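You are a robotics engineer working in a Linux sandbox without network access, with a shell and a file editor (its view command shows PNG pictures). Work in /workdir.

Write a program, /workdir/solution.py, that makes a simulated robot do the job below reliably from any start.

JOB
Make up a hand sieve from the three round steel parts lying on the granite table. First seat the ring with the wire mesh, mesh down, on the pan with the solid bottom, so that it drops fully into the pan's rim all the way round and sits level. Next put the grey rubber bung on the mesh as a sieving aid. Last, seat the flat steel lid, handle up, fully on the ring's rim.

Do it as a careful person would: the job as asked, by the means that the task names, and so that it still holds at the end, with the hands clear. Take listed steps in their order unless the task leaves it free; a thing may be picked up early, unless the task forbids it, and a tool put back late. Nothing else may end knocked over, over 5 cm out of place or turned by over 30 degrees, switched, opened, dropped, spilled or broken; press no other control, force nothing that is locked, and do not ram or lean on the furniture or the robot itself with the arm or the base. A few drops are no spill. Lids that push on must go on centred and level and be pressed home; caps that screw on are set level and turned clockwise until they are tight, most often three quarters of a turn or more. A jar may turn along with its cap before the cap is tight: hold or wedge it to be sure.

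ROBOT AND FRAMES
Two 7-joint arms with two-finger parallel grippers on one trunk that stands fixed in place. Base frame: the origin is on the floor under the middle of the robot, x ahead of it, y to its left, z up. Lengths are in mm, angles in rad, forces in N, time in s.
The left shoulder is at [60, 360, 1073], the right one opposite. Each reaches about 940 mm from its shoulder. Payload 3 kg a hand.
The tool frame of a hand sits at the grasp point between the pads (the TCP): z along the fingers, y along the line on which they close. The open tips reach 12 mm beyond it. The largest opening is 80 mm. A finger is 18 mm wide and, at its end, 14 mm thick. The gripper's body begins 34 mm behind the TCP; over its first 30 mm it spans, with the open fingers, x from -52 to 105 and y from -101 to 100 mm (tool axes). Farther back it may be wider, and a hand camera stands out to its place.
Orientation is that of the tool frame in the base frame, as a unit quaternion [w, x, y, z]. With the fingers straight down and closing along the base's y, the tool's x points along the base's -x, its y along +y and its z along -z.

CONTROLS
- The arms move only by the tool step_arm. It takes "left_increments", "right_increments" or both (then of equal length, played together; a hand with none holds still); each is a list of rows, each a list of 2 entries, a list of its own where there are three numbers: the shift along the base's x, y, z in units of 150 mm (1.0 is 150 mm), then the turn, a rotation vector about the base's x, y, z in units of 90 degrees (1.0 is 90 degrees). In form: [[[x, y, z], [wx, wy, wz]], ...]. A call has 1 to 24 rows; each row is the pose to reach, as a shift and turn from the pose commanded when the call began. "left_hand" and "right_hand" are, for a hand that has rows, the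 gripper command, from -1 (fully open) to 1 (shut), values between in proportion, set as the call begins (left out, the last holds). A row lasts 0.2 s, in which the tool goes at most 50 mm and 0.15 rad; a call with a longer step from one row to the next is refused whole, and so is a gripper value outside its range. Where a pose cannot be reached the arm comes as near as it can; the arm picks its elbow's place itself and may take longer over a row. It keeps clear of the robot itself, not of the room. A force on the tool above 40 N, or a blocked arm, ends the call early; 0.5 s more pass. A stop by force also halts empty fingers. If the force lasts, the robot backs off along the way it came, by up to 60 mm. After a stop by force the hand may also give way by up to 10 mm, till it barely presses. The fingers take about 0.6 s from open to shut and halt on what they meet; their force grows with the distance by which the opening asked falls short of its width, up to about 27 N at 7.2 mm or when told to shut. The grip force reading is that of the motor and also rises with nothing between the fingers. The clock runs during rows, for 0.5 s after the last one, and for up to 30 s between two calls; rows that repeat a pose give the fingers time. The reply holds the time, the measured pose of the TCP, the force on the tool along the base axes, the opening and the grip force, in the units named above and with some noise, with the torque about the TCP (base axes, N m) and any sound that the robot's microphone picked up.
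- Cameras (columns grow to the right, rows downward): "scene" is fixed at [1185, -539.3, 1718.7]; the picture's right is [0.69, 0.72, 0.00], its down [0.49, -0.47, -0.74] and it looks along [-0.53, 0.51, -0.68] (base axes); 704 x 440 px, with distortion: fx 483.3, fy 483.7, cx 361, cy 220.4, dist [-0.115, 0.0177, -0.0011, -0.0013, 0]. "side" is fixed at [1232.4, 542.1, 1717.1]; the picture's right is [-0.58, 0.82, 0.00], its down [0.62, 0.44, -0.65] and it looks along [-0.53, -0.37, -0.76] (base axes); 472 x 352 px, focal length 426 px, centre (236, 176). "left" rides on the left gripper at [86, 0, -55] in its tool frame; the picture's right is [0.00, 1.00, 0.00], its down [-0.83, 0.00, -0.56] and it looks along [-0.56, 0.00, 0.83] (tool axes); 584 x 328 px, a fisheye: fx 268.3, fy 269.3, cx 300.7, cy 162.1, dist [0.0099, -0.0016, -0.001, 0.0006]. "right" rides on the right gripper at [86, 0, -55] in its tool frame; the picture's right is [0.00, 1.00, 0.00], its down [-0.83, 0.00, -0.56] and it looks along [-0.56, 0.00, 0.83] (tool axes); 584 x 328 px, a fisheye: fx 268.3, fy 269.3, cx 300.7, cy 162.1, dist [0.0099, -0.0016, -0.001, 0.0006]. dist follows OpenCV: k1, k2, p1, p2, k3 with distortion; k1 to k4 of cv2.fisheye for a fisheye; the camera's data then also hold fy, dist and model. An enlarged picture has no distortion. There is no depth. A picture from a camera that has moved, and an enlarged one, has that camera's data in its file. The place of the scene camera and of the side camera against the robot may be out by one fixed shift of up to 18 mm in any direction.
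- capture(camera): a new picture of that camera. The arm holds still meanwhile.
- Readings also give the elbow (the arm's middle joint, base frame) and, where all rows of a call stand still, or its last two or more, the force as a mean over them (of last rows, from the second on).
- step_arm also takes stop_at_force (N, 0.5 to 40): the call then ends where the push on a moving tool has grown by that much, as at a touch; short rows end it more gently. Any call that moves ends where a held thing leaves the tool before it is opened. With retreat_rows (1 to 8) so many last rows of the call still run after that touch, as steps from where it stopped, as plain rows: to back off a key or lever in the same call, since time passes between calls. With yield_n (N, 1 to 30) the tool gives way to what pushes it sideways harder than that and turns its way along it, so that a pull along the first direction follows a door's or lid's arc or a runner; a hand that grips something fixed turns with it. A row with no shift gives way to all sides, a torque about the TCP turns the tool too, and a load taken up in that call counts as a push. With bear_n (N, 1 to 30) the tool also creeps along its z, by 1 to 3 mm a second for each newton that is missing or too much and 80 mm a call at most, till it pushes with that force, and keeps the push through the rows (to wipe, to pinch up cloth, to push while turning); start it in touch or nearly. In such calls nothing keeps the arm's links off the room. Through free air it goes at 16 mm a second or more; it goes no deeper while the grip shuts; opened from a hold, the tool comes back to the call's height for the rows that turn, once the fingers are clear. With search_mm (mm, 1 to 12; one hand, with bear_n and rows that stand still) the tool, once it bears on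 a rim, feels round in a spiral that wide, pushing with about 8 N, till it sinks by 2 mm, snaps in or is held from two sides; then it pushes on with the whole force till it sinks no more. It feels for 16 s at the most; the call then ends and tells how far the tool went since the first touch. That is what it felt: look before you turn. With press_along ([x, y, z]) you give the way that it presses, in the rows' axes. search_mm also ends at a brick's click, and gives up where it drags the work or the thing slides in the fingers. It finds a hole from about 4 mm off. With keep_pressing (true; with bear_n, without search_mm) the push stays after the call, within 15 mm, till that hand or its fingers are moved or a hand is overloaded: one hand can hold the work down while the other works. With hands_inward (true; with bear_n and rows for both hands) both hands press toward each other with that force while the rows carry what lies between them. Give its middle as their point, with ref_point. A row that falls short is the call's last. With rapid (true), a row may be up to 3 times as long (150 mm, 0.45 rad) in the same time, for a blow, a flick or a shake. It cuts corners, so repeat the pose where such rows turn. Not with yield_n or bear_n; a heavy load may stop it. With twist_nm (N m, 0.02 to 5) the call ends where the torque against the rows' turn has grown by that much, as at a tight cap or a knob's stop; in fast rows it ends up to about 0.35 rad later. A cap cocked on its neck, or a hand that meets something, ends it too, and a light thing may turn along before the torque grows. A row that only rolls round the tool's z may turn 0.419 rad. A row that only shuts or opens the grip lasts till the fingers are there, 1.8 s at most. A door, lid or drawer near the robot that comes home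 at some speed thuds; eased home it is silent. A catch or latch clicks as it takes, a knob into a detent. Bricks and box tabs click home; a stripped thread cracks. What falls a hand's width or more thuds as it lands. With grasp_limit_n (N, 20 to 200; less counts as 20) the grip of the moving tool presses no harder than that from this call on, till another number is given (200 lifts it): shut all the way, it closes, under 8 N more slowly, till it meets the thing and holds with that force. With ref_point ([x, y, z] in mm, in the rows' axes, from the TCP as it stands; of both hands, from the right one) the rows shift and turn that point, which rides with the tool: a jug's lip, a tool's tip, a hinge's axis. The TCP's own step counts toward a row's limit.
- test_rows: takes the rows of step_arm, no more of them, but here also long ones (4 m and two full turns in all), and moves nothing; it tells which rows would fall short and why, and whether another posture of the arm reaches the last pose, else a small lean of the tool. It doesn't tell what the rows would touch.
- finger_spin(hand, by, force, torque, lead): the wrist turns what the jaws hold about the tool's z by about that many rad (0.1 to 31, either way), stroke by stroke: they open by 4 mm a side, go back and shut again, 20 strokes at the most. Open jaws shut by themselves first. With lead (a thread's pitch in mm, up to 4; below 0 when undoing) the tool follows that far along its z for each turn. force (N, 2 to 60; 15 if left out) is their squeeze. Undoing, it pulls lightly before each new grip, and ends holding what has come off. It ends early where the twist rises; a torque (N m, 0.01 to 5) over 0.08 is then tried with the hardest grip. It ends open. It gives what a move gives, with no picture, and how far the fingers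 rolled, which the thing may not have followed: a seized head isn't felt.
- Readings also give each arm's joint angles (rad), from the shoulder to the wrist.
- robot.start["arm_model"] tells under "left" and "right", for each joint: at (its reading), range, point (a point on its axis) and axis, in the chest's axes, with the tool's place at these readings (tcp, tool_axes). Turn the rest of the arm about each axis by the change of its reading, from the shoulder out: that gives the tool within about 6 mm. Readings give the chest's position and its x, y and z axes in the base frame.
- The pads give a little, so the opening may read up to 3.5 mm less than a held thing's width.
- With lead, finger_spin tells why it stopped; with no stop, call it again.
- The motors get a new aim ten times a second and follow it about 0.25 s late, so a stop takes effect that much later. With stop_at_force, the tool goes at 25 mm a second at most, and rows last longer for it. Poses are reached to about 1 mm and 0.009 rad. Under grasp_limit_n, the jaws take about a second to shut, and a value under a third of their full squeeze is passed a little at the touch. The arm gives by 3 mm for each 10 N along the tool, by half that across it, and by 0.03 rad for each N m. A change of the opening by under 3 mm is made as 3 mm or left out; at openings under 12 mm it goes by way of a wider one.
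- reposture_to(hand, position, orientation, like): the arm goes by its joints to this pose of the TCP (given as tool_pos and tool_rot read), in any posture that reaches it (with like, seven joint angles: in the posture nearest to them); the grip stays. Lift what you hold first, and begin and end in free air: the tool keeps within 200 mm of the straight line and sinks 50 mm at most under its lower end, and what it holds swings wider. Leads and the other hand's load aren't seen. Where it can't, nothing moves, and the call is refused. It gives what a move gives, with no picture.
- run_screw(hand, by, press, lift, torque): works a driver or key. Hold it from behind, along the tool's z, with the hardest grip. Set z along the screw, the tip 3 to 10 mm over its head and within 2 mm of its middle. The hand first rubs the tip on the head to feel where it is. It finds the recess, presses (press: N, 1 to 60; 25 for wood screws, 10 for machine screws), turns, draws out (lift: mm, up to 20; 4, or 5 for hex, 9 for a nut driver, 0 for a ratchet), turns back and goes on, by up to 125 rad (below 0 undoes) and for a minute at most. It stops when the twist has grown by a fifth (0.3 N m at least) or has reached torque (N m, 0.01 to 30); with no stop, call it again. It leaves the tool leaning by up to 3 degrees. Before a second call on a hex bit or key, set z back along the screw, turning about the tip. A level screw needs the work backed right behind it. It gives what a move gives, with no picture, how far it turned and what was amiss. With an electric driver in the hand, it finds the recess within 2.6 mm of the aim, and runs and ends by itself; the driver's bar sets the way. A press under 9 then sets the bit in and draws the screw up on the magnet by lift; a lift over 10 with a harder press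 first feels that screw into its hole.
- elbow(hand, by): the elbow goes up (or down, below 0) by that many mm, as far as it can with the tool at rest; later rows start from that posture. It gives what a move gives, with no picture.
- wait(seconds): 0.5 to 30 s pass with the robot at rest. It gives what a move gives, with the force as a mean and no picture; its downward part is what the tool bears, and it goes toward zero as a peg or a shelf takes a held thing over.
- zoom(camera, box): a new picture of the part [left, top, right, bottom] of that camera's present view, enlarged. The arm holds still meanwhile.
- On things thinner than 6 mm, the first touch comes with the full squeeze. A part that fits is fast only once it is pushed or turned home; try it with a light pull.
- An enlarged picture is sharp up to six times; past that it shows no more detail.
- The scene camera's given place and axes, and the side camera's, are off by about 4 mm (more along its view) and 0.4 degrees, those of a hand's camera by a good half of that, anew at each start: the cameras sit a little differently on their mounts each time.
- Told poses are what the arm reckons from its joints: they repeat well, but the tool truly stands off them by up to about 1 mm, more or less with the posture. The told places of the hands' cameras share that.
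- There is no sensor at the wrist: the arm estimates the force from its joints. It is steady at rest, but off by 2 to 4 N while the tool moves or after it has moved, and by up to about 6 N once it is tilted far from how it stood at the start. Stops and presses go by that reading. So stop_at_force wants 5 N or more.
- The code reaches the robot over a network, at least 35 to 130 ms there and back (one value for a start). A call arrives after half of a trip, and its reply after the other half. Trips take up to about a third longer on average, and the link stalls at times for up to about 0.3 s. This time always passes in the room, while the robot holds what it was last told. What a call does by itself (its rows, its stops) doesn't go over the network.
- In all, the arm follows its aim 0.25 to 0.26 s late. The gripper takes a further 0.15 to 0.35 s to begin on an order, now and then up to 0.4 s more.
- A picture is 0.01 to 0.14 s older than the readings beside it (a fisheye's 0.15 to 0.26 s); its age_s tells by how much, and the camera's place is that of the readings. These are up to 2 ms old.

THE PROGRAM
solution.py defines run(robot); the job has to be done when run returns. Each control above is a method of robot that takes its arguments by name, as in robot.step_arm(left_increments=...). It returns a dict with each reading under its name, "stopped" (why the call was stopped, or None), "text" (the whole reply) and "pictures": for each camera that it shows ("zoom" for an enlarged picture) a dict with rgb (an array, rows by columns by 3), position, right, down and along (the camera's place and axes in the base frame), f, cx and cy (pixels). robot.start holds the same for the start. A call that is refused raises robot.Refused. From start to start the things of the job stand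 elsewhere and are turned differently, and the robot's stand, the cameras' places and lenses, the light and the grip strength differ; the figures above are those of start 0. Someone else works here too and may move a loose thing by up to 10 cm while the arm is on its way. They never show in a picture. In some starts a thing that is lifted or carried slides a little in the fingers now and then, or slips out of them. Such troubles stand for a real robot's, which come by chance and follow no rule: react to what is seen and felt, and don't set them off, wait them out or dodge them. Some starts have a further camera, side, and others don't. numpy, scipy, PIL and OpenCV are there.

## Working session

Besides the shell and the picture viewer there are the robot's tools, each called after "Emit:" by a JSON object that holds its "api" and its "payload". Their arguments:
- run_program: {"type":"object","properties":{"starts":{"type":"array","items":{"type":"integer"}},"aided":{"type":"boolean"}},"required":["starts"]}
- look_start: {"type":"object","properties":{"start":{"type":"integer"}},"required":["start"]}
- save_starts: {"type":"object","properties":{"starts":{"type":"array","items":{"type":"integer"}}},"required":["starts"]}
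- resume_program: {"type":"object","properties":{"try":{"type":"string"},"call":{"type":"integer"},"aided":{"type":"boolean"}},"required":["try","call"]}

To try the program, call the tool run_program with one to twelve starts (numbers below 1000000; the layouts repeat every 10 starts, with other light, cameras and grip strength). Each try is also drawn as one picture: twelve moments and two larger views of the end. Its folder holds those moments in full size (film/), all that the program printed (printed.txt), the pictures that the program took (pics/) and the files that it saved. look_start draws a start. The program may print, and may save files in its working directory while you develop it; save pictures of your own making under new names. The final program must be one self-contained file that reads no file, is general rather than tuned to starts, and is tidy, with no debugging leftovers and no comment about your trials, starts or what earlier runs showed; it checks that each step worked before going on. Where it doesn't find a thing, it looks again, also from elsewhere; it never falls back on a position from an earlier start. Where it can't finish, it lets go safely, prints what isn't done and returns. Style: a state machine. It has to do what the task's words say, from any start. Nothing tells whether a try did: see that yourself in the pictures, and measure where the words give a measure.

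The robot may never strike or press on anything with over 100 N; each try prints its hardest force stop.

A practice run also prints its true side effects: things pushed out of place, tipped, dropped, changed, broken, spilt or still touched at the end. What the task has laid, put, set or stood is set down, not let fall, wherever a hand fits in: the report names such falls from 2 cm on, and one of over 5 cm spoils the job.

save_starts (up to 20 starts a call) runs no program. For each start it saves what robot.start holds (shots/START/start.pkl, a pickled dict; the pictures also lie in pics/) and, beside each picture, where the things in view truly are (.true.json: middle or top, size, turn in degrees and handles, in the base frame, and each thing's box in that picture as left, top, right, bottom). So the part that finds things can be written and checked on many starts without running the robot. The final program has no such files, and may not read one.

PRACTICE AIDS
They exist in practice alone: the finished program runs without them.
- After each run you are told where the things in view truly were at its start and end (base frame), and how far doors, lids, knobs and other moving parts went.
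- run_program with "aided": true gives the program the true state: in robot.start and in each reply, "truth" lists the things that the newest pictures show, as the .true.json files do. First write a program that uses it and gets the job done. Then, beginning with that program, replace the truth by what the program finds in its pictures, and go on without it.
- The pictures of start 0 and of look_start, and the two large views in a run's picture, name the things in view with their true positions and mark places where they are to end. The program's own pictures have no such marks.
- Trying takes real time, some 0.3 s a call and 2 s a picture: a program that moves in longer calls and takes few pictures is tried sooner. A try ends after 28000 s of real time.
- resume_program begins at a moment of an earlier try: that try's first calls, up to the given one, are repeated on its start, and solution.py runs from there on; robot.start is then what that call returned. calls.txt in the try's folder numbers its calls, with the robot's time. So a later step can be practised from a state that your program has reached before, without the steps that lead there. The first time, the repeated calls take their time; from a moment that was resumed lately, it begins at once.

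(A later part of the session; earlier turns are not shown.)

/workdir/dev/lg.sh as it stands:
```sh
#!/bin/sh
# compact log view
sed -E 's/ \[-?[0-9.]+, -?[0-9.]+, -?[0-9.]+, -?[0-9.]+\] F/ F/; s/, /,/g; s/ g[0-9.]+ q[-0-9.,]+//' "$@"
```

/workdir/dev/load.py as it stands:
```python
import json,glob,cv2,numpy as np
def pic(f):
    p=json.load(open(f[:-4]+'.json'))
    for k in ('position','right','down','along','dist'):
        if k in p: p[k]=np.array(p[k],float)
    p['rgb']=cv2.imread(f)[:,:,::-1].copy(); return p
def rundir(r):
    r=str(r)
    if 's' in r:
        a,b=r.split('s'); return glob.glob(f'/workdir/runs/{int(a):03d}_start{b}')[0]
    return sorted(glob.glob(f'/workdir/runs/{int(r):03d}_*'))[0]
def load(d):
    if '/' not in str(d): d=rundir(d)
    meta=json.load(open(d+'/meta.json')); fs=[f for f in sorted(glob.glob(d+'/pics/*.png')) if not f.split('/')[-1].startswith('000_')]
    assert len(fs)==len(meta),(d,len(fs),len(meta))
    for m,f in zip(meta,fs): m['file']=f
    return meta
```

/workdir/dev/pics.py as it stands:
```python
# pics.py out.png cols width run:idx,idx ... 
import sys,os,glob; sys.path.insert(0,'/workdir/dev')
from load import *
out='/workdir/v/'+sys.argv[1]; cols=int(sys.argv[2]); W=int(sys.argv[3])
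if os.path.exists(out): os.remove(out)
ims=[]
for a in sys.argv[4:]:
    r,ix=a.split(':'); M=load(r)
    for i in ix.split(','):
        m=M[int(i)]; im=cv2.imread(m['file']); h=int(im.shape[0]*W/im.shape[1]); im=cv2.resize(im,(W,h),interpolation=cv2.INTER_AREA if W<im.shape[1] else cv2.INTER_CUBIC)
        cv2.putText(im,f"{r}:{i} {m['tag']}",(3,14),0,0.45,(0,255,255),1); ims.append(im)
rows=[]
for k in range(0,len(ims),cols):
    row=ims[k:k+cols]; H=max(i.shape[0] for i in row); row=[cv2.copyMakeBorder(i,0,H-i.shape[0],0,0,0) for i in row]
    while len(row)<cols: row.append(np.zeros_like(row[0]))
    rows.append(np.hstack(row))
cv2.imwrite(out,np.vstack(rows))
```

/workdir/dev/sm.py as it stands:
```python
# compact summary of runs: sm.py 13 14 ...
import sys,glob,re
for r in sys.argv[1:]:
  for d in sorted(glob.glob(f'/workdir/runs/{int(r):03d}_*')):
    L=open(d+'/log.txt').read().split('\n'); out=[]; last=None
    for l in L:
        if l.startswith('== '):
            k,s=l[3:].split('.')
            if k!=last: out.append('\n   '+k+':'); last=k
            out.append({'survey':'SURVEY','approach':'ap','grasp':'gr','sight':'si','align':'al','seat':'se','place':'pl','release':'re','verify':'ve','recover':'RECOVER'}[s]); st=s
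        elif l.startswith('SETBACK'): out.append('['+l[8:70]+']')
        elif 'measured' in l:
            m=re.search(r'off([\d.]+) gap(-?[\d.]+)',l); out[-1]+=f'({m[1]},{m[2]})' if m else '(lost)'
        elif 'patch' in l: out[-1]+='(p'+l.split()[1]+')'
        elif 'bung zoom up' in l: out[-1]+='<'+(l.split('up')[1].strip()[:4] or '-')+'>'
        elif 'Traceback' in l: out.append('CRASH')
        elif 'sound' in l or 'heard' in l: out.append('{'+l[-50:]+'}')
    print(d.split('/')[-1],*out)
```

Emit:
{"api": "run_program", "payload": {"starts": [0,1,2,3,5,7], "aided": true}}

```text
start 0: the program ran to its end; ended at 284 s after 150 calls; force stops 0; side effects: sieve was pushed out of place; picture: runs/013_start0/film.png
truly, at the start (base frame, mm): test sieve middle [724.0, 441.0, 900.0], turned 1.0 degrees; pan sieve rim top [777.0, 91.0, 922.0], turned 143.0 degrees; rubber bung middle [673.0, -115.0, 883.0], turned -97.0 degrees; sieve lid middle [728.0, -375.0, 886.0], turned -168.0 degrees; 850 micron sieve rim top [724.0, 441.0, 922.0], turned -83.0 degrees; receiver pan middle [777.0, 91.0, 900.0], turned 163.0 degrees; screw cap middle [938.0, -120.0, 965.0], turned -97.0 degrees; sample jar middle [938.0, -120.0, 920.0], turned -97.0 degrees; measuring cylinder middle [935.0, -240.0, 970.0], turned -86.0 degrees; lab spoon middle [920.0, 45.0, 872.0], turned -92.0 degrees
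truly, at the end (base frame, mm): test sieve middle [801.0, 273.0, 952.0], turned -9.0 degrees; pan sieve rim top [800.0, 271.0, 922.0], turned 142.0 degrees; rubber bung middle [781.0, 264.0, 947.0], turned -94.0 degrees; sieve lid middle [714.0, -371.0, 886.0], turned -169.0 degrees; 850 micron sieve rim top [801.0, 273.0, 974.0], turned -93.0 degrees; receiver pan middle [800.0, 271.0, 900.0], turned 162.0 degrees; measuring cylinder middle [935.0, -240.0, 970.0], turned -86.0 degrees; screw cap middle [938.0, -120.0, 965.0], turned -97.0 degrees; centrifuge tube middle [945.0, 239.0, 934.0], turned -92.0 degrees; centrifuge tube middle [945.0, 197.0, 934.0], turned -87.0 degrees; centrifuge tube middle [945.0, 281.0, 934.0], turned -98.0 degrees; centrifuge tube middle [945.0, 323.0, 934.0], turned -93.0 degrees; tube rack middle [945.0, 260.0, 900.0], turned -90.0 degrees; sample jar middle [938.0, -120.0, 920.0], turned -97.0 degrees
truly, parts that move: blue pedestal top drawer slides from 0 (shut) to 400 (open) mm: 0 at the start, 0 to 0 on the way, 0 at the end; centrifuge start button slides from 0 (shut) to 2 (open) mm: -0 at the start, -0 to -0 on the way, -0 at the end; centrifuge timer knob turns from 0 (shut) to 120 (open) degrees: 0 at the start, 0 to 0 on the way, 0 at the end; blue pedestal second drawer slides from 0 (shut) to 400 (open) mm: 0 at the start, 0 to 0 on the way, 0 at the end; centrifuge speed knob turns from 0 (shut) to 210 (open) degrees: 0 at the start, 0 to 0 on the way, 0 at the end; sieve shaker power switch turns from -7 (shut) to 7 (open) degrees: -7 at the start, -7 to -7 on the way, -7 at the end; sieve shaker amplitude knob turns from 0 (shut) to 180 (open) degrees: 0 at the start, 0 to 0 on the way, 0 at the end; sieve shaker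 timer knob turns from 0 (shut) to 240 (open) degrees: 0 at the start, 0 to 0 on the way, 0 at the end
Setback with the ring (grasp): the fingers stand 0.0 mm apart, not on it
Setback with the lid (sight): the ring is no longer where it was seen
Setback with the lid (grasp): stopped in row 8 (right hand): the held thing left the tool; the commanded pose is now the measured one
Setback with the lid (grasp): stopped in row 7 (right hand): the held thing left the tool; the commanded pose is now the measured one
Setback with the lid (sight): the ring is out of reach with this grip
Not done: seat the lid on the ring

start 1: the program ran to its end; ended at 150 s after 88 calls; force stops 0; side effects: none; picture: runs/013_start1/film.png
truly, at the start (base frame, mm): test sieve middle [750.0, 388.0, 900.0], turned 52.0 degrees; pan sieve rim top [754.0, 18.0, 922.0], turned 84.0 degrees; rubber bung middle [784.0, -171.0, 883.0], turned -138.0 degrees; sieve lid middle [770.0, -320.0, 886.0], turned 180.0 degrees; 850 micron sieve rim top [750.0, 388.0, 922.0], turned -32.0 degrees; receiver pan middle [754.0, 18.0, 900.0], turned 104.0 degrees; screw cap middle [938.0, -120.0, 965.0], turned -97.0 degrees; measuring cylinder middle [935.0, -240.0, 970.0], turned -86.0 degrees; sample jar middle [938.0, -120.0, 920.0], turned -97.0 degrees
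truly, at the end (base frame, mm): test sieve middle [754.0, 17.0, 952.0], turned 25.0 degrees; pan sieve rim top [754.0, 18.0, 922.0], turned 84.0 degrees; rubber bung middle [734.0, 13.0, 947.0], turned 154.0 degrees; sieve lid middle [754.0, 17.0, 990.0], turned -44.0 degrees; 850 micron sieve rim top [754.0, 17.0, 974.0], turned -59.0 degrees; screw cap middle [938.0, -120.0, 965.0], turned -97.0 degrees; receiver pan middle [754.0, 18.0, 900.0], turned 104.0 degrees; centrifuge tube middle [945.0, 197.0, 934.0], turned -87.0 degrees; centrifuge tube middle [945.0, 239.0, 934.0], turned -92.0 degrees; measuring cylinder middle [935.0, -240.0, 970.0], turned -86.0 degrees; centrifuge tube middle [945.0, 281.0, 934.0], turned -98.0 degrees; sample jar middle [938.0, -120.0, 920.0], turned -97.0 degrees; centrifuge tube middle [945.0, 323.0, 934.0], turned -93.0 degrees; tube rack middle [945.0, 260.0, 900.0], turned -90.0 degrees
truly, parts that move: blue pedestal top drawer slides from 0 (shut) to 400 (open) mm: 0 at the start, 0 to 0 on the way, 0 at the end; centrifuge timer knob turns from 0 (shut) to 120 (open) degrees: 0 at the start, 0 to 0 on the way, 0 at the end; centrifuge speed knob turns from 0 (shut) to 210 (open) degrees: 0 at the start, 0 to 0 on the way, 0 at the end; centrifuge start button slides from 0 (shut) to 2 (open) mm: -0 at the start, -0 to -0 on the way, -0 at the end; blue pedestal second drawer slides from 0 (shut) to 400 (open) mm: 0 at the start, 0 to 0 on the way, 0 at the end; sieve shaker power switch turns from -7 (shut) to 7 (open) degrees: -7 at the start, -7 to -7 on the way, -7 at the end; sieve shaker amplitude knob turns from 0 (shut) to 180 (open) degrees: 0 at the start, 0 to 0 on the way, 0 at the end; sieve shaker timer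 knob turns from 0 (shut) to 240 (open) degrees: 0 at the start, 0 to 0 on the way, 0 at the end
Setback with the bung (grasp): the fingers stand 0.0 mm apart, not on it
The hand sieve is made up.

start 2: the program ran to its end; ended at 154 s after 89 calls; force stops 0; side effects: none; picture: runs/013_start2/film.png
truly, at the start (base frame, mm): test sieve middle [693.0, 327.0, 900.0], turned -70.0 degrees; pan sieve rim top [693.0, 8.0, 922.0], turned 164.0 degrees; rubber bung middle [701.0, -255.0, 883.0], turned -178.0 degrees; sieve lid middle [715.0, -404.0, 886.0], turned -95.0 degrees; 850 micron sieve rim top [693.0, 327.0, 922.0], turned -154.0 degrees; receiver pan middle [693.0, 8.0, 900.0], turned -176.0 degrees; screw cap middle [888.0, -170.0, 965.0], turned -97.0 degrees; centrifuge tube middle [895.0, 231.0, 934.0], turned -98.0 degrees; centrifuge tube middle [895.0, 273.0, 934.0], turned -93.0 degrees; centrifuge tube middle [895.0, 189.0, 934.0], turned -92.0 degrees
truly, at the end (base frame, mm): test sieve middle [693.0, 7.0, 952.0], turned -107.0 degrees; pan sieve rim top [693.0, 8.0, 922.0], turned 164.0 degrees; rubber bung middle [693.0, 6.0, 944.0], turned 179.0 degrees; sieve lid middle [692.0, 7.0, 990.0], turned -45.0 degrees; 850 micron sieve rim top [693.0, 7.0, 974.0], turned 169.0 degrees; screw cap middle [888.0, -170.0, 965.0], turned -97.0 degrees; receiver pan middle [693.0, 8.0, 900.0], turned -176.0 degrees; centrifuge tube middle [895.0, 189.0, 934.0], turned -92.0 degrees; centrifuge tube middle [895.0, 147.0, 934.0], turned -87.0 degrees; centrifuge tube middle [895.0, 231.0, 934.0], turned -98.0 degrees; centrifuge tube middle [895.0, 273.0, 934.0], turned -93.0 degrees; measuring cylinder middle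 [885.0, -290.0, 970.0], turned -86.0 degrees; sample jar middle [888.0, -170.0, 920.0], turned -97.0 degrees; tube rack middle [895.0, 210.0, 900.0], turned -90.0 degrees
truly, parts that move: blue pedestal top drawer slides from 0 (shut) to 400 (open) mm: 0 at the start, 0 to 0 on the way, 0 at the end; centrifuge timer knob turns from 0 (shut) to 120 (open) degrees: 0 at the start, 0 to 0 on the way, 0 at the end; centrifuge speed knob turns from 0 (shut) to 210 (open) degrees: 0 at the start, 0 to 0 on the way, 0 at the end; centrifuge start button slides from 0 (shut) to 2 (open) mm: -0 at the start, -0 to -0 on the way, -0 at the end; blue pedestal second drawer slides from 0 (shut) to 400 (open) mm: 0 at the start, 0 to 0 on the way, 0 at the end; sieve shaker power switch turns from -7 (shut) to 7 (open) degrees: -7 at the start, -7 to -7 on the way, -7 at the end; sieve shaker amplitude knob turns from 0 (shut) to 180 (open) degrees: 0 at the start, 0 to 0 on the way, 0 at the end; tapped density tester on button slides from 0 (shut) to 2 (open) mm: -0 at the start, -0 to -0 on the way, -0 at the end
Setback with the bung (sight): stopped in row 4 (right hand): the held thing left the tool; the commanded pose is now the measured one
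The hand sieve is made up.

start 3: the program ran to its end; ended at 119 s after 70 calls; force stops 0; side effects: none; picture: runs/013_start3/film.png
truly, at the start (base frame, mm): test sieve middle [744.0, 403.0, 900.0], turned 25.0 degrees; pan sieve rim top [767.0, 52.0, 922.0], turned -19.0 degrees; rubber bung middle [720.0, -173.0, 883.0], turned -26.0 degrees; sieve lid middle [722.0, -416.0, 886.0], turned 92.0 degrees; 850 micron sieve rim top [744.0, 403.0, 922.0], turned -59.0 degrees; receiver pan middle [767.0, 52.0, 900.0], turned 1.0 degrees; centrifuge tube middle [945.0, 323.0, 934.0], turned -93.0 degrees; centrifuge tube middle [945.0, 281.0, 934.0], turned -98.0 degrees; centrifuge tube middle [945.0, 239.0, 934.0], turned -92.0 degrees; screw cap middle [938.0, -120.0, 965.0], turned -97.0 degrees; centrifuge tube middle [945.0, 197.0, 934.0], turned -87.0 degrees
truly, at the end (base frame, mm): test sieve middle [767.0, 51.0, 952.0], turned 0.0 degrees; pan sieve rim top [767.0, 52.0, 922.0], turned -19.0 degrees; rubber bung middle [727.0, 30.0, 947.0], turned -26.0 degrees; sieve lid middle [768.0, 50.0, 990.0], turned -59.0 degrees; 850 micron sieve rim top [767.0, 51.0, 974.0], turned -84.0 degrees; screw cap middle [938.0, -120.0, 965.0], turned -97.0 degrees; receiver pan middle [767.0, 52.0, 900.0], turned 1.0 degrees; centrifuge tube middle [945.0, 239.0, 934.0], turned -92.0 degrees; centrifuge tube middle [945.0, 197.0, 934.0], turned -87.0 degrees; centrifuge tube middle [945.0, 281.0, 934.0], turned -98.0 degrees; measuring cylinder middle [935.0, -240.0, 970.0], turned -86.0 degrees; centrifuge tube middle [945.0, 323.0, 934.0], turned -93.0 degrees; sample jar middle [938.0, -120.0, 920.0], turned -97.0 degrees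; tube rack middle [945.0, 260.0, 900.0], turned -90.0 degrees
truly, parts that move: blue pedestal top drawer slides from 0 (shut) to 400 (open) mm: 0 at the start, 0 to 0 on the way, 0 at the end; centrifuge timer knob turns from 0 (shut) to 120 (open) degrees: 0 at the start, 0 to 0 on the way, 0 at the end; centrifuge start button slides from 0 (shut) to 2 (open) mm: -0 at the start, -0 to -0 on the way, -0 at the end; blue pedestal second drawer slides from 0 (shut) to 400 (open) mm: 0 at the start, 0 to 0 on the way, 0 at the end; centrifuge speed knob turns from 0 (shut) to 210 (open) degrees: 0 at the start, 0 to 0 on the way, 0 at the end; sieve shaker power switch turns from -7 (shut) to 7 (open) degrees: -7 at the start, -7 to -7 on the way, -7 at the end; sieve shaker amplitude knob turns from 0 (shut) to 180 (open) degrees: 0 at the start, 0 to 0 on the way, 0 at the end; sieve shaker timer knob turns from 0 (shut) to 240 (open) degrees: 0 at the start, 0 to 0 on the way, 0 at the end
The hand sieve is made up.

start 5: the program ran to its end; ended at 116 s after 68 calls; force stops 0; side effects: none; picture: runs/013_start5/film.png
truly, at the start (base frame, mm): test sieve middle [648.0, 383.0, 900.0], turned -29.0 degrees; pan sieve rim top [664.0, 86.0, 922.0], turned -97.0 degrees; rubber bung middle [726.0, -114.0, 883.0], turned -47.0 degrees; sieve lid middle [647.0, -343.0, 886.0], turned -1.0 degrees; 850 micron sieve rim top [648.0, 383.0, 922.0], turned -113.0 degrees; screw cap middle [838.0, -120.0, 965.0], turned -97.0 degrees; sample jar middle [838.0, -120.0, 920.0], turned -97.0 degrees; measuring cylinder middle [835.0, -240.0, 970.0], turned -86.0 degrees; receiver pan middle [664.0, 86.0, 900.0], turned -77.0 degrees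; measuring cylinder middle [920.0, -195.0, 970.0], turned -95.0 degrees; lab spoon middle [820.0, 44.0, 872.0], turned -92.0 degrees; sieve shaker amplitude knob middle [989.0, -78.0, 972.0], turned to 0.0 degrees (shut 0.0, open 180.0); sieve shaker timer knob middle [989.0, 25.0, 970.0], turned to 0.0 degrees (shut 0.0, open 240.0); tent sign middle [934.0, 35.0, 896.0], turned -90.0 degrees; centrifuge tube middle [845.0, 197.0, 934.0], turned -87.0 degrees
truly, at the end (base frame, mm): test sieve middle [664.0, 85.0, 952.0], turned -66.0 degrees; pan sieve rim top [664.0, 86.0, 922.0], turned -97.0 degrees; rubber bung middle [664.0, 87.0, 947.0], turned -65.0 degrees; sieve lid middle [665.0, 84.0, 990.0], turned 45.0 degrees; 850 micron sieve rim top [664.0, 85.0, 974.0], turned -150.0 degrees; screw cap middle [838.0, -120.0, 965.0], turned -97.0 degrees; receiver pan middle [664.0, 86.0, 900.0], turned -77.0 degrees; centrifuge tube middle [845.0, 239.0, 934.0], turned -92.0 degrees; centrifuge tube middle [845.0, 281.0, 934.0], turned -98.0 degrees; centrifuge tube middle [845.0, 197.0, 934.0], turned -87.0 degrees; centrifuge tube middle [845.0, 323.0, 934.0], turned -93.0 degrees; sample jar middle [838.0, -120.0, 920.0], turned -97.0 degrees; measuring cylinder middle [835.0, -240.0, 970.0], turned -86.0 degrees; tube rack middle [845.0, 260.0, 900.0], turned -90.0 degrees; lab spoon middle [820.0, 44.0, 872.0], turned -92.0 degrees
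truly, parts that move: sieve shaker amplitude knob turns from 0 (shut) to 180 (open) degrees: 0 at the start, 0 to 0 on the way, 0 at the end; sieve shaker timer knob turns from 0 (shut) to 240 (open) degrees: 0 at the start, 0 to 0 on the way, 0 at the end; blue pedestal top drawer slides from 0 (shut) to 400 (open) mm: 0 at the start, 0 to 0 on the way, 0 at the end; centrifuge timer knob turns from 0 (shut) to 120 (open) degrees: 0 at the start, 0 to 0 on the way, 0 at the end; centrifuge speed knob turns from 0 (shut) to 210 (open) degrees: 0 at the start, 0 to 0 on the way, 0 at the end; centrifuge start button slides from 0 (shut) to 2 (open) mm: -0 at the start, -0 to -0 on the way, -0 at the end; blue pedestal second drawer slides from 0 (shut) to 400 (open) mm: 0 at the start, 0 to 0 on the way, 0 at the end; sieve shaker power switch turns from -7 (shut) to 7 (open) degrees: -7 at the start, -7 to -7 on the way, -7 at the end
The hand sieve is made up.

start 7: the program ran to its end; ended at 272 s after 140 calls; force stops 0; side effects: none; picture: runs/013_start7/film.png
truly, at the start (base frame, mm): test sieve middle [675.0, 390.0, 900.0], turned -79.0 degrees; pan sieve rim top [720.0, 70.0, 922.0], turned 160.0 degrees; rubber bung middle [649.0, -66.0, 883.0], turned -119.0 degrees; sieve lid middle [694.0, -255.0, 886.0], turned 175.0 degrees; 850 micron sieve rim top [675.0, 390.0, 922.0], turned -163.0 degrees; receiver pan middle [720.0, 70.0, 900.0], turned 180.0 degrees; screw cap middle [888.0, -70.0, 965.0], turned -97.0 degrees
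truly, at the end (base frame, mm): test sieve middle [720.0, 68.0, 952.0], turned -118.0 degrees; pan sieve rim top [720.0, 70.0, 922.0], turned 160.0 degrees; rubber bung middle [651.0, -67.0, 883.0], turned -114.0 degrees; sieve lid middle [694.0, -255.0, 886.0], turned 175.0 degrees; 850 micron sieve rim top [720.0, 68.0, 974.0], turned 158.0 degrees; receiver pan middle [720.0, 70.0, 900.0], turned 180.0 degrees; measuring cylinder middle [885.0, -190.0, 970.0], turned -86.0 degrees; centrifuge tube middle [895.0, 247.0, 934.0], turned -87.0 degrees; centrifuge tube middle [895.0, 289.0, 934.0], turned -92.0 degrees; screw cap middle [888.0, -70.0, 965.0], turned -97.0 degrees; centrifuge tube middle [895.0, 331.0, 934.0], turned -98.0 degrees; centrifuge tube middle [895.0, 373.0, 934.0], turned -93.0 degrees; tube rack middle [895.0, 310.0, 900.0], turned -90.0 degrees; sample jar middle [888.0, -70.0, 920.0], turned -97.0 degrees; lab spoon middle [870.0, 94.0, 872.0], turned -92.0 degrees; lint free wipe middle [891.0, -364.0, 871.0], its own corners [[945.0, -299.0, 871.0], [847.0, -299.0, 871.0], [839.0, -427.0, 872.0], [937.0, -428.0, 871.0]], 100% lying open
truly, parts that move: blue pedestal top drawer slides from 0 (shut) to 400 (open) mm: 0 at the start, 0 to 0 on the way, 0 at the end; centrifuge timer knob turns from 0 (shut) to 120 (open) degrees: 0 at the start, 0 to 0 on the way, 0 at the end; blue pedestal second drawer slides from 0 (shut) to 400 (open) mm: 0 at the start, 0 to 0 on the way, 0 at the end; centrifuge speed knob turns from 0 (shut) to 210 (open) degrees: 0 at the start, 0 to 0 on the way, 0 at the end; sieve shaker power switch turns from -7 (shut) to 7 (open) degrees: -7 at the start, -7 to -7 on the way, -7 at the end; sieve shaker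 amplitude knob turns from 0 (shut) to 180 (open) degrees: 0 at the start, 0 to 0 on the way, 0 at the end; sieve shaker timer knob turns from 0 (shut) to 240 (open) degrees: 0 at the start, 0 to 0 on the way, 0 at the end
Setback with the bung (sight): the ring is no longer where it was seen
Setback with the bung (sight): the ring is no longer where it was seen
Setback with the bung (sight): the ring is no longer where it was seen
Setback with the bung (sight): the ring is no longer where it was seen
Setback with the bung (sight): the ring is no longer where it was seen
Not done: put the bung on the mesh; seat the lid on the ring
```

```bash
cd /workdir && python3 dev/sm.py 13; sh dev/lg.sh runs/013_start0/log.txt | grep -v "mount\|bung zoom\|bung plain" | cut -c1-200 | head -40
```

```text
013_start0 
   ring: SURVEY<0.93> ap gr [the fingers stand 0.0 mm apart, not on it] RECOVER SURVEY<0.92> ap gr si al(4.6,31.3) al(0.2,13.1) se(0.4,1.2) re ve(0.5,0.4) 
   bung: ap<0.93> gr si pl re ve(p0.88) 
   lid: ap gr si [the ring is no longer where it was seen] RECOVER SURVEY 
   ring: ap ap gr si al(6.8,24.7) al(0.7,14.1) se(0.6,1.0) re ve(0.7,-0.0) 
   lid: ap gr(lost) [stopped in row 8 (right hand): the held thing left the tool; t] RECOVER SURVEY ap gr(lost) [stopped in row 7 (right hand): the held thing left the tool; t] RECOVER SURVEY ap gr si al(lost) si [the ring is out of reach with this grip] RECOVER
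013_start1 
   ring: SURVEY<0.93> ap gr si al(7.9,29.5) al(0.3,12.8) se(0.6,1.1) re ve(0.4,0.2) 
   bung: ap<0.95> gr [the fingers stand 0.0 mm apart, not on it] RECOVER SURVEY(p0.39)(p0.27)<0.38><0.81> ap<0.95> ap<0.85> gr si pl re ve(p0.88) 
   lid: ap gr si al(5.3,29.6) al(0.1,14.3) se(0.5,1.2) re ve(0.3,0.6)
013_start2 
   ring: SURVEY<0.92> ap gr si al(15.7,29.4) al(0.1,30.8) al(0.6,12.6) se(0.5,0.5) re ve(0.2,-0.3) 
   bung: ap<0.92> gr si(lost) [stopped in row 4 (right hand): the held thing left the tool; t] RECOVER SURVEY(p0.38)(p0.42)<0.34><0.43><0.42><0.23> ap<0.55> gr si pl re ve(p0.86) 
   lid: ap gr si al(1.3,31.6) al(0.2,12.8) se(0.3,1.4) re ve(0.3,1.2)
013_start3 
   ring: SURVEY<0.80> ap gr si al(10.5,28.3) al(0.2,29.9) al(0.4,13.9) se(0.2,0.1) re ve(0.4,-0.2) 
   bung: ap<0.94> gr si pl re ve(p0.84) 
   lid: ap gr si al(3.2,30.1) al(0.5,13.9) se(0.5,1.4) re ve(1.2,1.0)
013_start5 
   ring: SURVEY<0.91> ap gr si al(12.6,29.3) al(0.3,30.4) al(0.5,12.8) se(0.3,0.5) re ve(0.5,0.6) 
   bung: ap<0.92> gr si pl re ve(p0.86) 
   lid: ap gr si al(1.9,31.2) al(0.3,12.9) se(0.6,1.1) re ve(0.6,0.9)
013_start7 
   ring: SURVEY<0.95> ap gr si al(12.3,29.2) al(0.9,30.5) al(0.5,12.6) se(0.4,1.4) re ve(0.7,0.0) 
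   bung: ap<0.95> gr si [the ring is no longer where it was seen] RECOVER SURVEY(p0.34)(p0.32)<0.94> ap<0.95> gr si [the ring is no longer where it was seen] RECOVER SURVEY(p0.31)(p0.26)<0.93> ap<0.94> gr si [the ring is no longer where it was seen] RECOVER SURVEY(p0.30)(p0.26)<0.93> ap<0.95> gr si [the ring is no longer where it was seen] RECOVER SURVEY(p0.35)(p0.34)<0.94> ap<0.95> gr si [the ring is no longer where it was seen] RECOVER
== ring.survey
#1 t2.6 left n10 [599.6,230.3,1186.6] F[0.5,1.8,-0.9] w80.0 
#1 t2.6 right n10 [599.6,-229.7,1186.4] F[-1.2,-0.6,0.4] w80.0 
#2 capture left pic0 ring.survey sieve[724,441,900]t0 bung[673,-115,883]t0 lid[728,-375,886]t0 pan[777,91,900]t0
#3 capture right pic1 ring.survey sieve[724,441,900]t0 bung[673,-115,883]t0 lid[728,-375,886]t0 pan[777,91,900]t0
#4 zoom right pic2 ring.survey sieve[724,441,900]t0 bung[673,-115,883]t0 lid[728,-375,886]t0 pan[777,91,900]t0
   scene z871.0 ring(723.4,442.0,931.0|0.0,0.0) pan(779.3,93.6,929.7|0.0,0.0) lid(727.2,-375.8,883.0|0.0,0.0) bung(673.1,-115.1,884.0|0.0,0.0)
== ring.approach
#5 t10.6 left n20 [674.1,528.0,1001.0] F[0.6,1.7,-0.8] w35.4 
#5 t10.6 right n20 [689.3,-76.2,1221.1] F[-0.2,1.5,-0.4] w36.0 
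#6 capture left pic3 ring.approach sieve[724,441,900]t0 bung[673,-115,883]t0 lid[728,-375,886]t0 pan[777,91,900]t0
   scene z871.0 ring(725.2,440.8,931.0|0.0,0.0) pan(779.3,93.6,929.7|0.0,0.0) lid(727.2,-375.8,883.0|0.0,0.0) bung(673.1,-115.1,884.0|0.0,0.0)
   plan left (675.7,526.6,911.0|0.0,0.0) (753.7,189.3,961.7|0.0,0.0) roll60,74
== ring.grasp
#7 t12.3 left n3 [675.4,526.9,956.1] F[-0.6,1.0,-2.7] w35.4 
#8 t14.4 left n8 [675.7,527.3,917.2] F[2.2,1.8,-1.0] w35.4 
#9 t16.0 left n5 [675.6,527.2,910.3] F[-0.1,0.9,-0.5] w35.4 
#10 t17.8 left n4 [675.7,527.3,911.5] F[0.5,1.1,0.4] w0.0 
SETBACK the fingers stand 0.0 mm apart,not on it
#11 capture scene pic4 setback sieve[736,351,900]t0 bung[673,-115,883]t0 lid[728,-375,886]t0 pan[777,91,900]t0
== ring.recover
#12 t19.9 left n4 [675.7,527.3,911.5] F[0.4,1.1,0.5] w36.0 
#13 t21.5 left n5 [675.6,526.4,971.1] F[-0.5,2.3,-1.0] w36.0 
== ring.survey
#14 t26.3 left n21 [599.8,229.5,1186.6] F[0.1,1.0,-1.8] w80.0 
#14 t26.3 right n21 [599.8,-230.3,1186.8] F[0.3,0.8,0.6] w80.0 
#15 capture left pic5 ring.survey sieve[736,351,900]t0 bung[673,-115,883]t0 lid[728,-375,886]t0 pan[777,91,900]t0
#16 capture right pic6 ring.survey sieve[736,351,900]t0 bung[673,-115,883]t0 lid[728,-375,886]t0 pan[777,91,900]t0
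#17 zoom left pic7 ring.survey sieve[736,351,900]t0 bung[673,-115,883]t0 lid[728,-375,886]t0 pan[777,91,900]t0
   scene z871.0 pan(779.0,90.3,930.5|0.0,0.0) lid(727.5,-375.9,883.0|0.0,0.0) bung(674.3,-115.4,884.0|0.0,0.0) ring(735.9,352.0,931.0|0.0,0.0)
== ring.approach
#18 t32.8 left n18 [686.4,438.0,1001.1] F[0.3,1.7,-0.5] w36.5 
#18 t32.8 right n18 [689.0,-79.2,1220.5] F[-1.9,1.6,1.9] w36.0 
#19 capture left pic8 ring.approach sieve[736,351,900]t0 bung[673,-115,883]t0 lid[728,-375,886]t0 pan[777,91,900]t0
   scene z871.0 pan(779.0,90.3,930.5|0.0,0.0) lid(727.5,-375.9,883.0|0.0,0.0) bung(674.3,-115.4,884.0|0.0,0.0) ring(737.2,350.9,931.0|0.0,0.0)
   plan left (687.7,436.6,911.0|0.0,0.0) (753.4,185.9,962.5|0.0,0.0) roll68,74
== ring.grasp
#20 t34.5 left n3 [687.9,436.8,955.7] F[1.4,1.2,-0.8] w36.5 
#21 t36.7 left n8 [688.2,436.5,917.2] F[1.6,1.4,-1.8] w36.5 
#22 t38.3 left n5 [688.0,436.9,910.9] F[2.5,2.7,0.4] w36.5 
```

View /workdir/runs/013_start0/film.png

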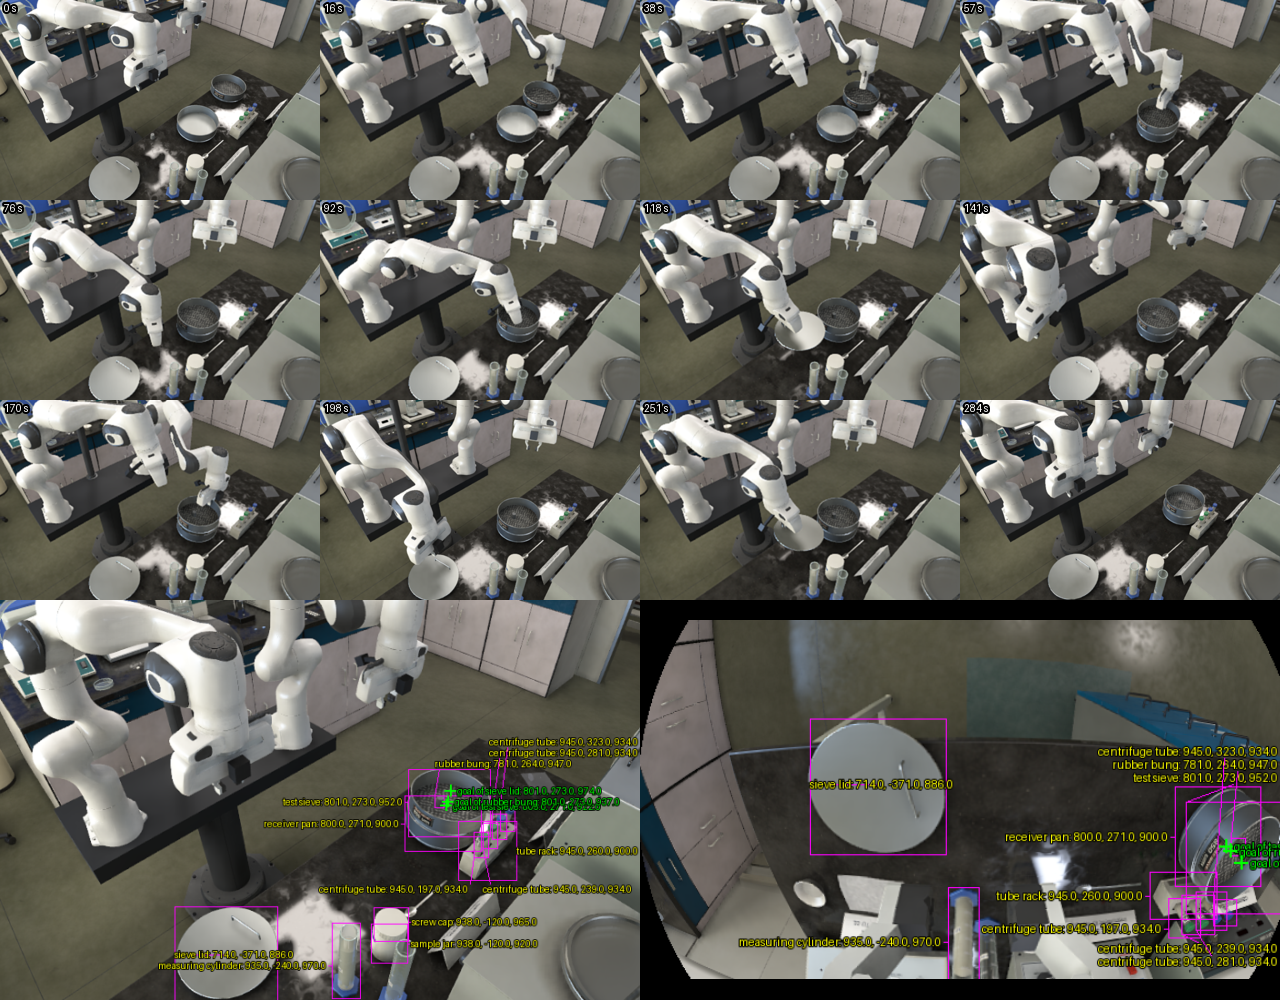

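```bash
cd /workdir && sh dev/lg.sh runs/013_start0/log.txt | awk '/== lid.approach/{f=1} f' | grep -v "mount\|bung zoom\|bung plain" | sed 's/bung[[(][^ ]* //' | cut -c1-190 | awk '/== ring.grasp/{s=1} /== lid.approach/{s=0} !s'
```

```text
== lid.approach
#59 t102.5 left n19 [686.6,260.8,1220.4] F[2.3,1.3,-1.0] w25.8 
#59 t102.5 right n19 [680.9,-326.3,1006.0] F[-1.5,0.0,0.8] w26.4 
#60 capture right pic21 lid.approach sieve[777,90,952]t0 lid[728,-375,886]t0
   scene z870.9 pan(776.4,91.5,931.0|0.0,0.0) lid(728.4,-375.8,882.9|0.0,0.0) ring(776.4,91.5,983.0|0.0,0.0)
   plan right (682.6,-324.8,896.2|8.3,1.9) (716.4,58.4,1000.2|0.0,8.6) roll-35,12
== lid.grasp
#61 t104.4 right n4 [682.9,-325.2,941.1] F[0.8,0.4,1.7] w26.4 
#62 t106.6 right n8 [683.1,-325.2,901.8] F[-0.1,0.6,1.3] w26.4 
#63 t109.2 right n11 [683.1,-325.4,895.2] F[-1.2,-0.2,1.0] w26.4 stopped in row 10 (right hand): the force on the tool changed by as much as was asked; the commanded pose now 
#64 t111.0 right n4 [683.1,-325.4,895.3] F[-1.2,0.0,1.7] w3.8 
#65 t114.2 right n13 [682.6,-325.7,1029.4] F[0.1,1.0,-3.7] w3.8 
== lid.sight
#66 t118.3 right n18 [688.4,-167.8,1029.6] F[1.7,-0.6,-3.0] w3.8 
#67 capture left pic22 lid.sight sieve[777,90,952]t0 lid[749,-135,1020]t1 pan[777,91,900]t0
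SETBACK the ring is no longer where it was seen
#68 capture scene pic23 setback sieve[777,90,952]t0 lid[749,-135,1020]t1 pan[777,91,900]t0
== lid.recover
#69 t120.3 right n2 [688.3,-167.9,1030.1] F[1.6,-0.6,-2.9] w3.8 
#70 t124.5 right n18 [682.4,-324.4,1030.2] F[1.4,1.2,-1.5] w3.8 
#71 t129.9 right n24 [681.9,-324.5,941.3] F[-0.7,1.1,-1.2] w3.8 
#72 t133.3 right n14 [682.9,-324.4,895.6] F[-0.7,2.4,-1.4] w3.8 stopped in row 14 (right hand): the force on the tool changed by as much as was asked; the commanded pose now 
#73 t135.1 right n4 [683.0,-324.5,895.6] F[-0.5,2.7,-0.9] w25.8 
#74 t136.7 right n5 [683.0,-324.4,955.4] F[-0.2,1.5,0.9] w25.8 
== lid.survey
#75 t140.7 left n17 [665.2,392.3,1175.4] F[1.6,2.5,-0.2] w80.0 
#75 t140.7 right n17 [664.2,-393.1,1175.5] F[-0.2,0.1,1.5] w80.0 
#76 capture left pic24 lid.survey sieve[777,90,952]t0 lid[729,-375,886]t0 pan[777,91,900]t0
#77 capture right pic25 lid.survey sieve[777,90,952]t0 lid[729,-375,886]t0 pan[777,91,900]t0
   scene z871.0 pan(776.8,88.6,931.0|0.0,0.0) ring(680.5,-36.7,1116.5|-11.6,38.7) lid(729.7,-376.3,883.0|0.0,0.0)
== ring.approach
#78 t147.5 left n16 [687.0,257.9,1220.3] F[1.7,1.6,-0.3] w36.2 
#78 t147.5 right n16 [595.0,-34.5,1151.3] F[-0.3,2.5,0.2] w35.7 
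#79 capture right pic26 ring.approach sieve[777,90,952]t0 lid[729,-375,886]t0 pan[777,91,900]t0
   scene z871.0 pan(776.8,88.6,931.0|0.0,0.0) ring(776.3,93.7,931.0|0.0,0.0) lid(729.7,-376.3,883.0|0.0,0.0)
   plan left (801.9,189.3,911.0|0.0,0.0) (776.8,187.6,963.0|0.0,0.0) roll43,59
== ring.approach
#80 t152.6 left n20 [802.3,189.5,1000.4] F[0.6,-1.2,-1.3] w36.2 
#80 t152.6 right n20 [686.5,-81.2,1221.1] F[-1.0,2.6,-1.4] w35.7 
#81 capture left pic27 ring.approach sieve[777,90,952]t0 lid[729,-375,886]t0 pan[777,91,900]t0
   scene z871.0 pan(774.7,90.0,931.0|0.0,0.0) ring(774.7,90.0,983.0|0.0,0.0) lid(729.7,-376.3,883.0|0.0,0.0)
   plan left (774.7,189.0,963.0|0.0,0.0) (774.7,189.0,963.0|0.0,0.0) roll58,58
== lid.approach
#101 t187.7 left n19 [686.8,261.7,1220.4] F[1.0,1.1,-0.5] w25.8 
#101 t187.7 right n19 [682.7,-326.0,1006.6] F[-1.1,0.7,0.6] w25.8 
#102 capture right pic34 lid.approach sieve[777,91,952]t0 lid[729,-375,886]t0
   scene z871.0 pan(776.6,92.3,931.0|0.0,0.0) ring(776.6,92.3,983.0|0.0,0.0) lid(729.7,-376.1,883.0|0.0,0.0)
   plan right (684.0,-325.1,896.2|8.3,1.9) (716.6,59.2,1000.2|0.0,8.6) roll-35,12
== lid.grasp
#103 t189.6 right n4 [683.4,-324.6,941.3] F[-0.4,1.7,0.4] w25.8 
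#104 t191.7 right n8 [683.7,-325.3,902.3] F[-0.8,0.8,0.3] w25.8 
#105 t194.4 right n11 [683.7,-325.1,895.1] F[-1.9,1.4,-0.8] w25.8 stopped in row 10 (right hand): the force on the tool changed by as much as was asked; the commanded pose now 
#106 t196.2 right n4 [683.7,-325.0,895.2] F[-1.1,1.5,-1.0] w3.8 
#107 t198.1 right n14 [684.1,-324.8,970.5] F[0.1,1.4,0.3] w0.0 stopped in row 8 (right hand): the held thing left the tool; the commanded pose is now the measured one
SETBACK stopped in row 8 (right hand): the held thing left the tool; the commanded pose is now the measured one
#108 capture scene pic35 setback sieve[777,91,952]t0 lid[718,-372,886]t0
== lid.recover
#109 t200.0 right n4 [684.0,-324.8,970.8] F[0.2,1.5,0.1] w26.1 
#110 t201.6 right n5 [683.9,-324.6,1031.1] F[-0.8,1.3,-0.3] w26.1 
== lid.survey
#111 t205.2 left n15 [665.0,392.5,1175.8] F[0.1,0.2,-1.2] w80.0 
#111 t205.2 right n15 [664.6,-392.8,1175.7] F[0.9,-0.2,1.7] w80.0 
#112 capture left pic36 lid.survey sieve[777,91,952]t0 lid[718,-372,886]t0 pan[777,91,900]t0
#113 capture right pic37 lid.survey sieve[777,91,952]t0 lid[718,-372,886]t0 pan[777,91,900]t0
   scene z871.0 pan(778.1,90.3,931.0|0.0,0.0) ring(778.0,88.9,983.0|0.0,0.0) lid(718.5,-373.6,883.0|0.3,-1.9)
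== lid.approach
#114 t211.1 left n16 [687.8,258.3,1220.6] F[2.1,0.6,-0.9] w26.4 
#114 t211.1 right n16 [671.4,-324.6,1008.3] F[-0.4,-0.7,0.5] w26.4 
#115 capture right pic38 lid.approach sieve[777,91,952]t0 lid[718,-372,886]t0 pan[777,91,900]t0
   scene z871.0 pan(778.1,90.3,931.0|0.0,0.0) ring(778.0,88.9,983.0|0.0,0.0) lid(718.1,-373.3,883.0|0.0,0.0)
   plan right (671.5,-323.1,896.2|8.3,2.1) (718.0,55.9,1000.2|0.0,8.6) roll-34,13
== lid.grasp
#116 t213.0 right n4 [672.0,-323.3,940.7] F[-2.1,2.0,0.6] w26.4 
#117 t215.2 right n8 [671.3,-322.8,902.0] F[1.0,1.6,0.4] w26.4 
#118 t217.5 right n11 [671.6,-322.8,895.3] F[-1.5,1.8,1.6] w26.4 stopped in row 9 (right hand): the force on the tool changed by as much as was asked; the commanded pose now l
#119 t219.3 right n4 [671.6,-322.8,895.6] F[-1.2,1.5,1.5] w3.8 
#120 t221.1 right n14 [670.9,-322.7,964.1] F[-0.6,1.9,0.4] w0.0 stopped in row 7 (right hand): the held thing left the tool; the commanded pose is now the measured one
SETBACK stopped in row 7 (right hand): the held thing left the tool; the commanded pose is now the measured one
#121 capture scene pic39 setback sieve[777,91,952]t0 lid[715,-370,886]t0
== lid.recover
#122 t223.0 right n4 [670.8,-322.8,963.7] F[-0.3,2.5,0.0] w26.1 
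#123 t224.6 right n5 [670.5,-322.8,1024.0] F[-1.6,0.8,-0.5] w26.1 
== lid.survey
#124 t228.8 left n18 [669.1,206.0,1163.6] F[1.4,1.6,-4.0] w80.0 
#124 t228.8 right n18 [668.8,-206.9,1163.1] F[0.3,-0.8,1.7] w79.8 
#125 capture left pic40 lid.survey sieve[777,91,952]t0 lid[715,-370,886]t0 pan[777,91,900]t0
#126 capture right pic41 lid.survey sieve[777,91,952]t0 lid[715,-370,886]t0 pan[777,91,900]t0
   scene z870.9 pan(778.1,91.8,930.9|0.0,0.0) ring(777.3,90.4,983.0|0.0,0.0) lid(715.6,-371.4,883.0|0.0,0.0)
== lid.approach
#127 t235.2 left n18 [687.0,259.8,1220.4] F[1.0,1.9,-1.9] w26.1 
#127 t235.2 right n18 [671.0,-319.3,1005.8] F[-1.1,0.8,0.9] w25.8 
#128 capture right pic42 lid.approach sieve[777,91,952]t0 lid[715,-370,886]t0 pan[777,91,900]t0
   scene z870.9 pan(778.1,91.8,930.9|0.0,0.0) ring(777.3,90.4,983.0|0.0,0.0) lid(715.2,-370.8,882.9|0.0,0.0)
   plan right (671.2,-318.2,896.1|8.4,1.6) (717.3,57.3,1000.2|0.0,8.6) roll-38,13
== lid.grasp
#129 t237.1 right n4 [670.8,-318.1,940.8] F[-0.9,1.0,0.2] w25.8 
#130 t239.3 right n8 [671.2,-318.2,902.0] F[-0.6,0.0,0.4] w25.8 
#131 t241.8 right n11 [671.3,-318.2,895.3] F[-1.8,0.7,0.2] w25.8 stopped in row 10 (right hand): the force on the tool changed by as much as was asked; the commanded pose now 
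#132 t243.6 right n4 [671.4,-318.1,895.4] F[-1.7,1.3,0.1] w3.8 
#133 t246.8 right n13 [671.2,-318.3,1029.7] F[-0.7,2.8,-1.7] w3.8 
== lid.sight
#134 t251.2 right n18 [689.3,-169.0,1030.2] F[-1.5,0.6,-2.1] w3.8 
#135 capture left pic43 lid.sight sieve[777,91,952]t0 lid[748,-138,1012]t10 pan[777,91,900]t0
#136 zoom left pic44 lid.sight sieve[777,91,952]t0 lid[748,-138,1012]t9 pan[777,91,900]t0
#137 t255.0 right n14 [717.0,55.7,1029.7] F[0.1,-1.4,-1.1] w3.8 
   scene z870.9 pan(776.8,89.3,930.9|0.0,0.0) ring(776.8,89.3,982.9|0.0,0.0) lid(749.6,-135.9,1017.0|0.0,-0.0)
== lid.align
#138 zoom left pic45 lid.align sieve[801,273,952]t0 lid[777,86,1012]t11 pan[800,271,900]t0
   measured (777.1,82.4,1008.7|1.3,10.3) expected (776.8,89.3,1016.9|0.0,-0.0) base None None
#139 t256.1 right n2 [716.8,55.8,1029.6] F[-0.2,-1.8,-0.8] w3.8 
== lid.sight
#140 t259.3 right n13 [688.5,-163.3,1029.9] F[-0.2,2.3,-1.4] w3.8 
#141 capture left pic46 lid.sight sieve[801,273,952]t0 lid[748,-133,1010]t12 pan[800,271,900]t0
SETBACK the ring is out of reach with this grip
#142 capture scene pic47 setback sieve[801,273,952]t0 lid[748,-133,1010]t12 pan[800,271,900]t0
== lid.recover
#143 t260.7 right n2 [688.5,-163.1,1029.9] F[-0.3,2.4,-1.2] w3.8 
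#144 t265.1 right n18 [671.7,-318.7,1030.5] F[-1.7,3.1,-3.4] w3.8 
#145 t270.4 right n24 [671.5,-318.5,940.7] F[0.6,2.0,-0.3] w3.8 
#146 t273.8 right n14 [671.2,-318.1,896.2] F[-1.0,1.1,1.2] w3.8 stopped in row 14 (right hand): the force on the tool changed by as much as was asked; the commanded pose now 
#147 t275.6 right n4 [671.2,-318.1,896.2] F[-0.8,1.2,1.0] w25.8 
#148 t277.1 right n5 [671.1,-318.4,956.2] F[-0.3,1.4,-1.2] w25.8 
#149 t280.7 left n15 [599.8,229.7,1186.4] F[1.2,0.8,-0.2] w26.1 
#150 t284.3 right n15 [600.4,-229.5,1186.1] F[1.8,0.4,1.5] w25.8 
```

```bash
cd /workdir && for d in runs/012* runs/013*; do echo $d $(grep -o "w[34]\.[0-9] g[0-9.]*" $d/log.txt | sed 's/.*g//' | sort -n | awk '{a[NR]=$1} END{print a[int(NR/2)]}') $(grep -A3 "== lid.approach" $d/log.txt >/dev/null; awk '/== lid.approach/{f=1} f&&/plan/{print; exit}' $d/log.txt) $(awk '/== lid.align/{f=1} f&&/measured/{print $2; exit}' $d/log.txt); done; cat dev/e5.py; grep -n "sight" runs/013_start7/log.txt | grep capture | head -3 | cut -c1-150; python3 dev/pics.py d5.png 3 584 13s0:22,24,25,26,43,44
```

```text
runs/012_start4 42.9 plan right (686.3,-309.5,894.1|0.0,0.0) (675.2,-111.6,997.8|0.0,0.0) roll-51,68 (692.4,-46.9,1016.0|0.0,0.3)
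runs/012_start6 25.0 plan right (683.4,-360.0,894.5|0.0,0.0) (722.1,-20.4,998.4|0.0,0.0) roll-69,-72 (753.2,40.0,1015.3|0.8,-0.1)
runs/013_start0 27.0 plan right (682.6,-324.8,896.2|8.3,1.9) (716.4,58.4,1000.2|0.0,8.6) roll-35,12 (777.1,82.4,1008.7|1.3,10.3)
runs/013_start1 22.0 plan right (736.9,-261.5,894.7|0.0,0.0) (736.3,-45.1,998.2|0.0,0.0) roll-53,65 (756.3,22.1,1015.1|0.1,0.5)
runs/013_start2 31.1 plan right (653.7,-432.4,894.4|0.0,0.0) (674.3,-58.9,998.4|0.0,0.0) roll48,64 (693.2,7.4,1016.6|0.6,-0.3)
runs/013_start3 29.0 plan right (781.0,-380.1,894.2|0.0,0.0) (730.3,-7.5,997.8|0.0,0.0) roll49,-133 (764.6,53.1,1014.1|1.0,0.1)
runs/013_start5 27.9 plan right (614.8,-404.6,894.6|0.0,0.0) (665.5,16.3,998.6|0.0,0.0) roll-39,-47 (663.7,83.4,1016.9|-0.4,-0.6)
runs/013_start7 27.9
def run(robot):
    spy=Spy(robot); A=Arms(spy); T=spy.truth; Z=870.
    C=lambda n: np.array(T[n]['centre'])
    def tool(pos,yaw,lean=0.): return Pose(np.array(pos,float),turn(UP*yaw)@turn([0,-lean,0])@FINGERS_DOWN)
    # reach
    for z,yaw,lean in ((1000,0.5,0),(900,0.5,0),(1000,-1,0),(1000,2.0,0),(900,0.3,0.4)):
        out=[]
        for r in (770,780,790,800,810,870,880,890,900):
            g=tool(SHOULDER['right']*[1,1,0]+r*heading(0.5)+UP*z,yaw,lean)
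            if not 685<stretch('right',g)<730: continue
            aim=A.aim['right']; route=A.route('right',[g])[-20:]
            t=robot.test_rows(right_increments=[[((p.pos-aim.pos)/150).tolist(),(turn_vector(p.rot@aim.rot.T)/(math.pi/2)).tolist()] for p in route])['text']
            out.append((round(stretch('right',g)),'ok' if 'every' in t else t[t.find('short by'):][:30]))
        spy.note(z,yaw,lean,out)
    A.play({'left':A.route('left',[camera_post(np.array([560,230,1120.]),-math.pi/2,math.radians(85))]),'right':A.route('right',[tool([560,-170,1060],0)])},{'right':36,'left':80})
    for yaw in (0,math.pi/2,-math.pi/2):
        A.move('right',tool([560,-170,1060],yaw)); spy.tag='hand'; A.zoom('left',[180,20,420,260])
    A.play({'left':A.route('left',[tool([560,300,1100],0)]),'right':A.route('right',[tool([560,-300,1150],0)])})
    A.capture('left')
    for k in range(2):
        ring=C('test sieve'); pan=C('receiver pan'); phi=math.radians(135)
        g=tool(np.array([ring[0],ring[1],Z+40])+99*heading(phi),phi-math.pi/2)
        A.move('left',g.at_height(Z+130),opening=36); A.capture('left')
    A.move('left',g.at_height(Z+80)); A.feel('left',g,5,12); A.set_fingers('left',0)
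    p=tool(np.array([pan[0],pan[1],Z+40+52])+99*heading(phi),phi-math.pi/2)
    A.move('left',g.shifted(UP*75),step=15); A.move('left',p.shifted(UP*23),step=25,ease=True); A.capture('scene')
    d=C('receiver pan')-C('test sieve'); d[2]=0; p=A.aim['left'].shifted(d).at_height(p.pos[2])
    A.move('left',p.shifted(UP*12)); A.feel('left',p.shifted(-UP*4),1.5,7); A.capture('scene')
    A.move('left',A.aim['left'].shifted(np.array([0,90,0.])),step=6); A.capture('scene')
    A.set_fingers('left',30); A.move('left',A.aim['left'].shifted(UP*100)); A.capture('scene')
28:#13 capture right pic4 ring.sight sieve[704, 295, 980]t0 bung[649, -66, 883]t0 lid[694, -255, 886]t0 pan[720, 70, 900]t0
73:#37 capture left pic13 bung.sight sieve[720, 68, 952]t0 bung[705, -64, 1017]t8 lid[694, -255, 886]t0 pan[720, 70, 900]t0
117:#60 capture left pic22 bung.sight sieve[720, 68, 952]t0 bung[705, -64, 1017]t8 lid[694, -255, 886]t0 pan[720, 70, 900]t0
```

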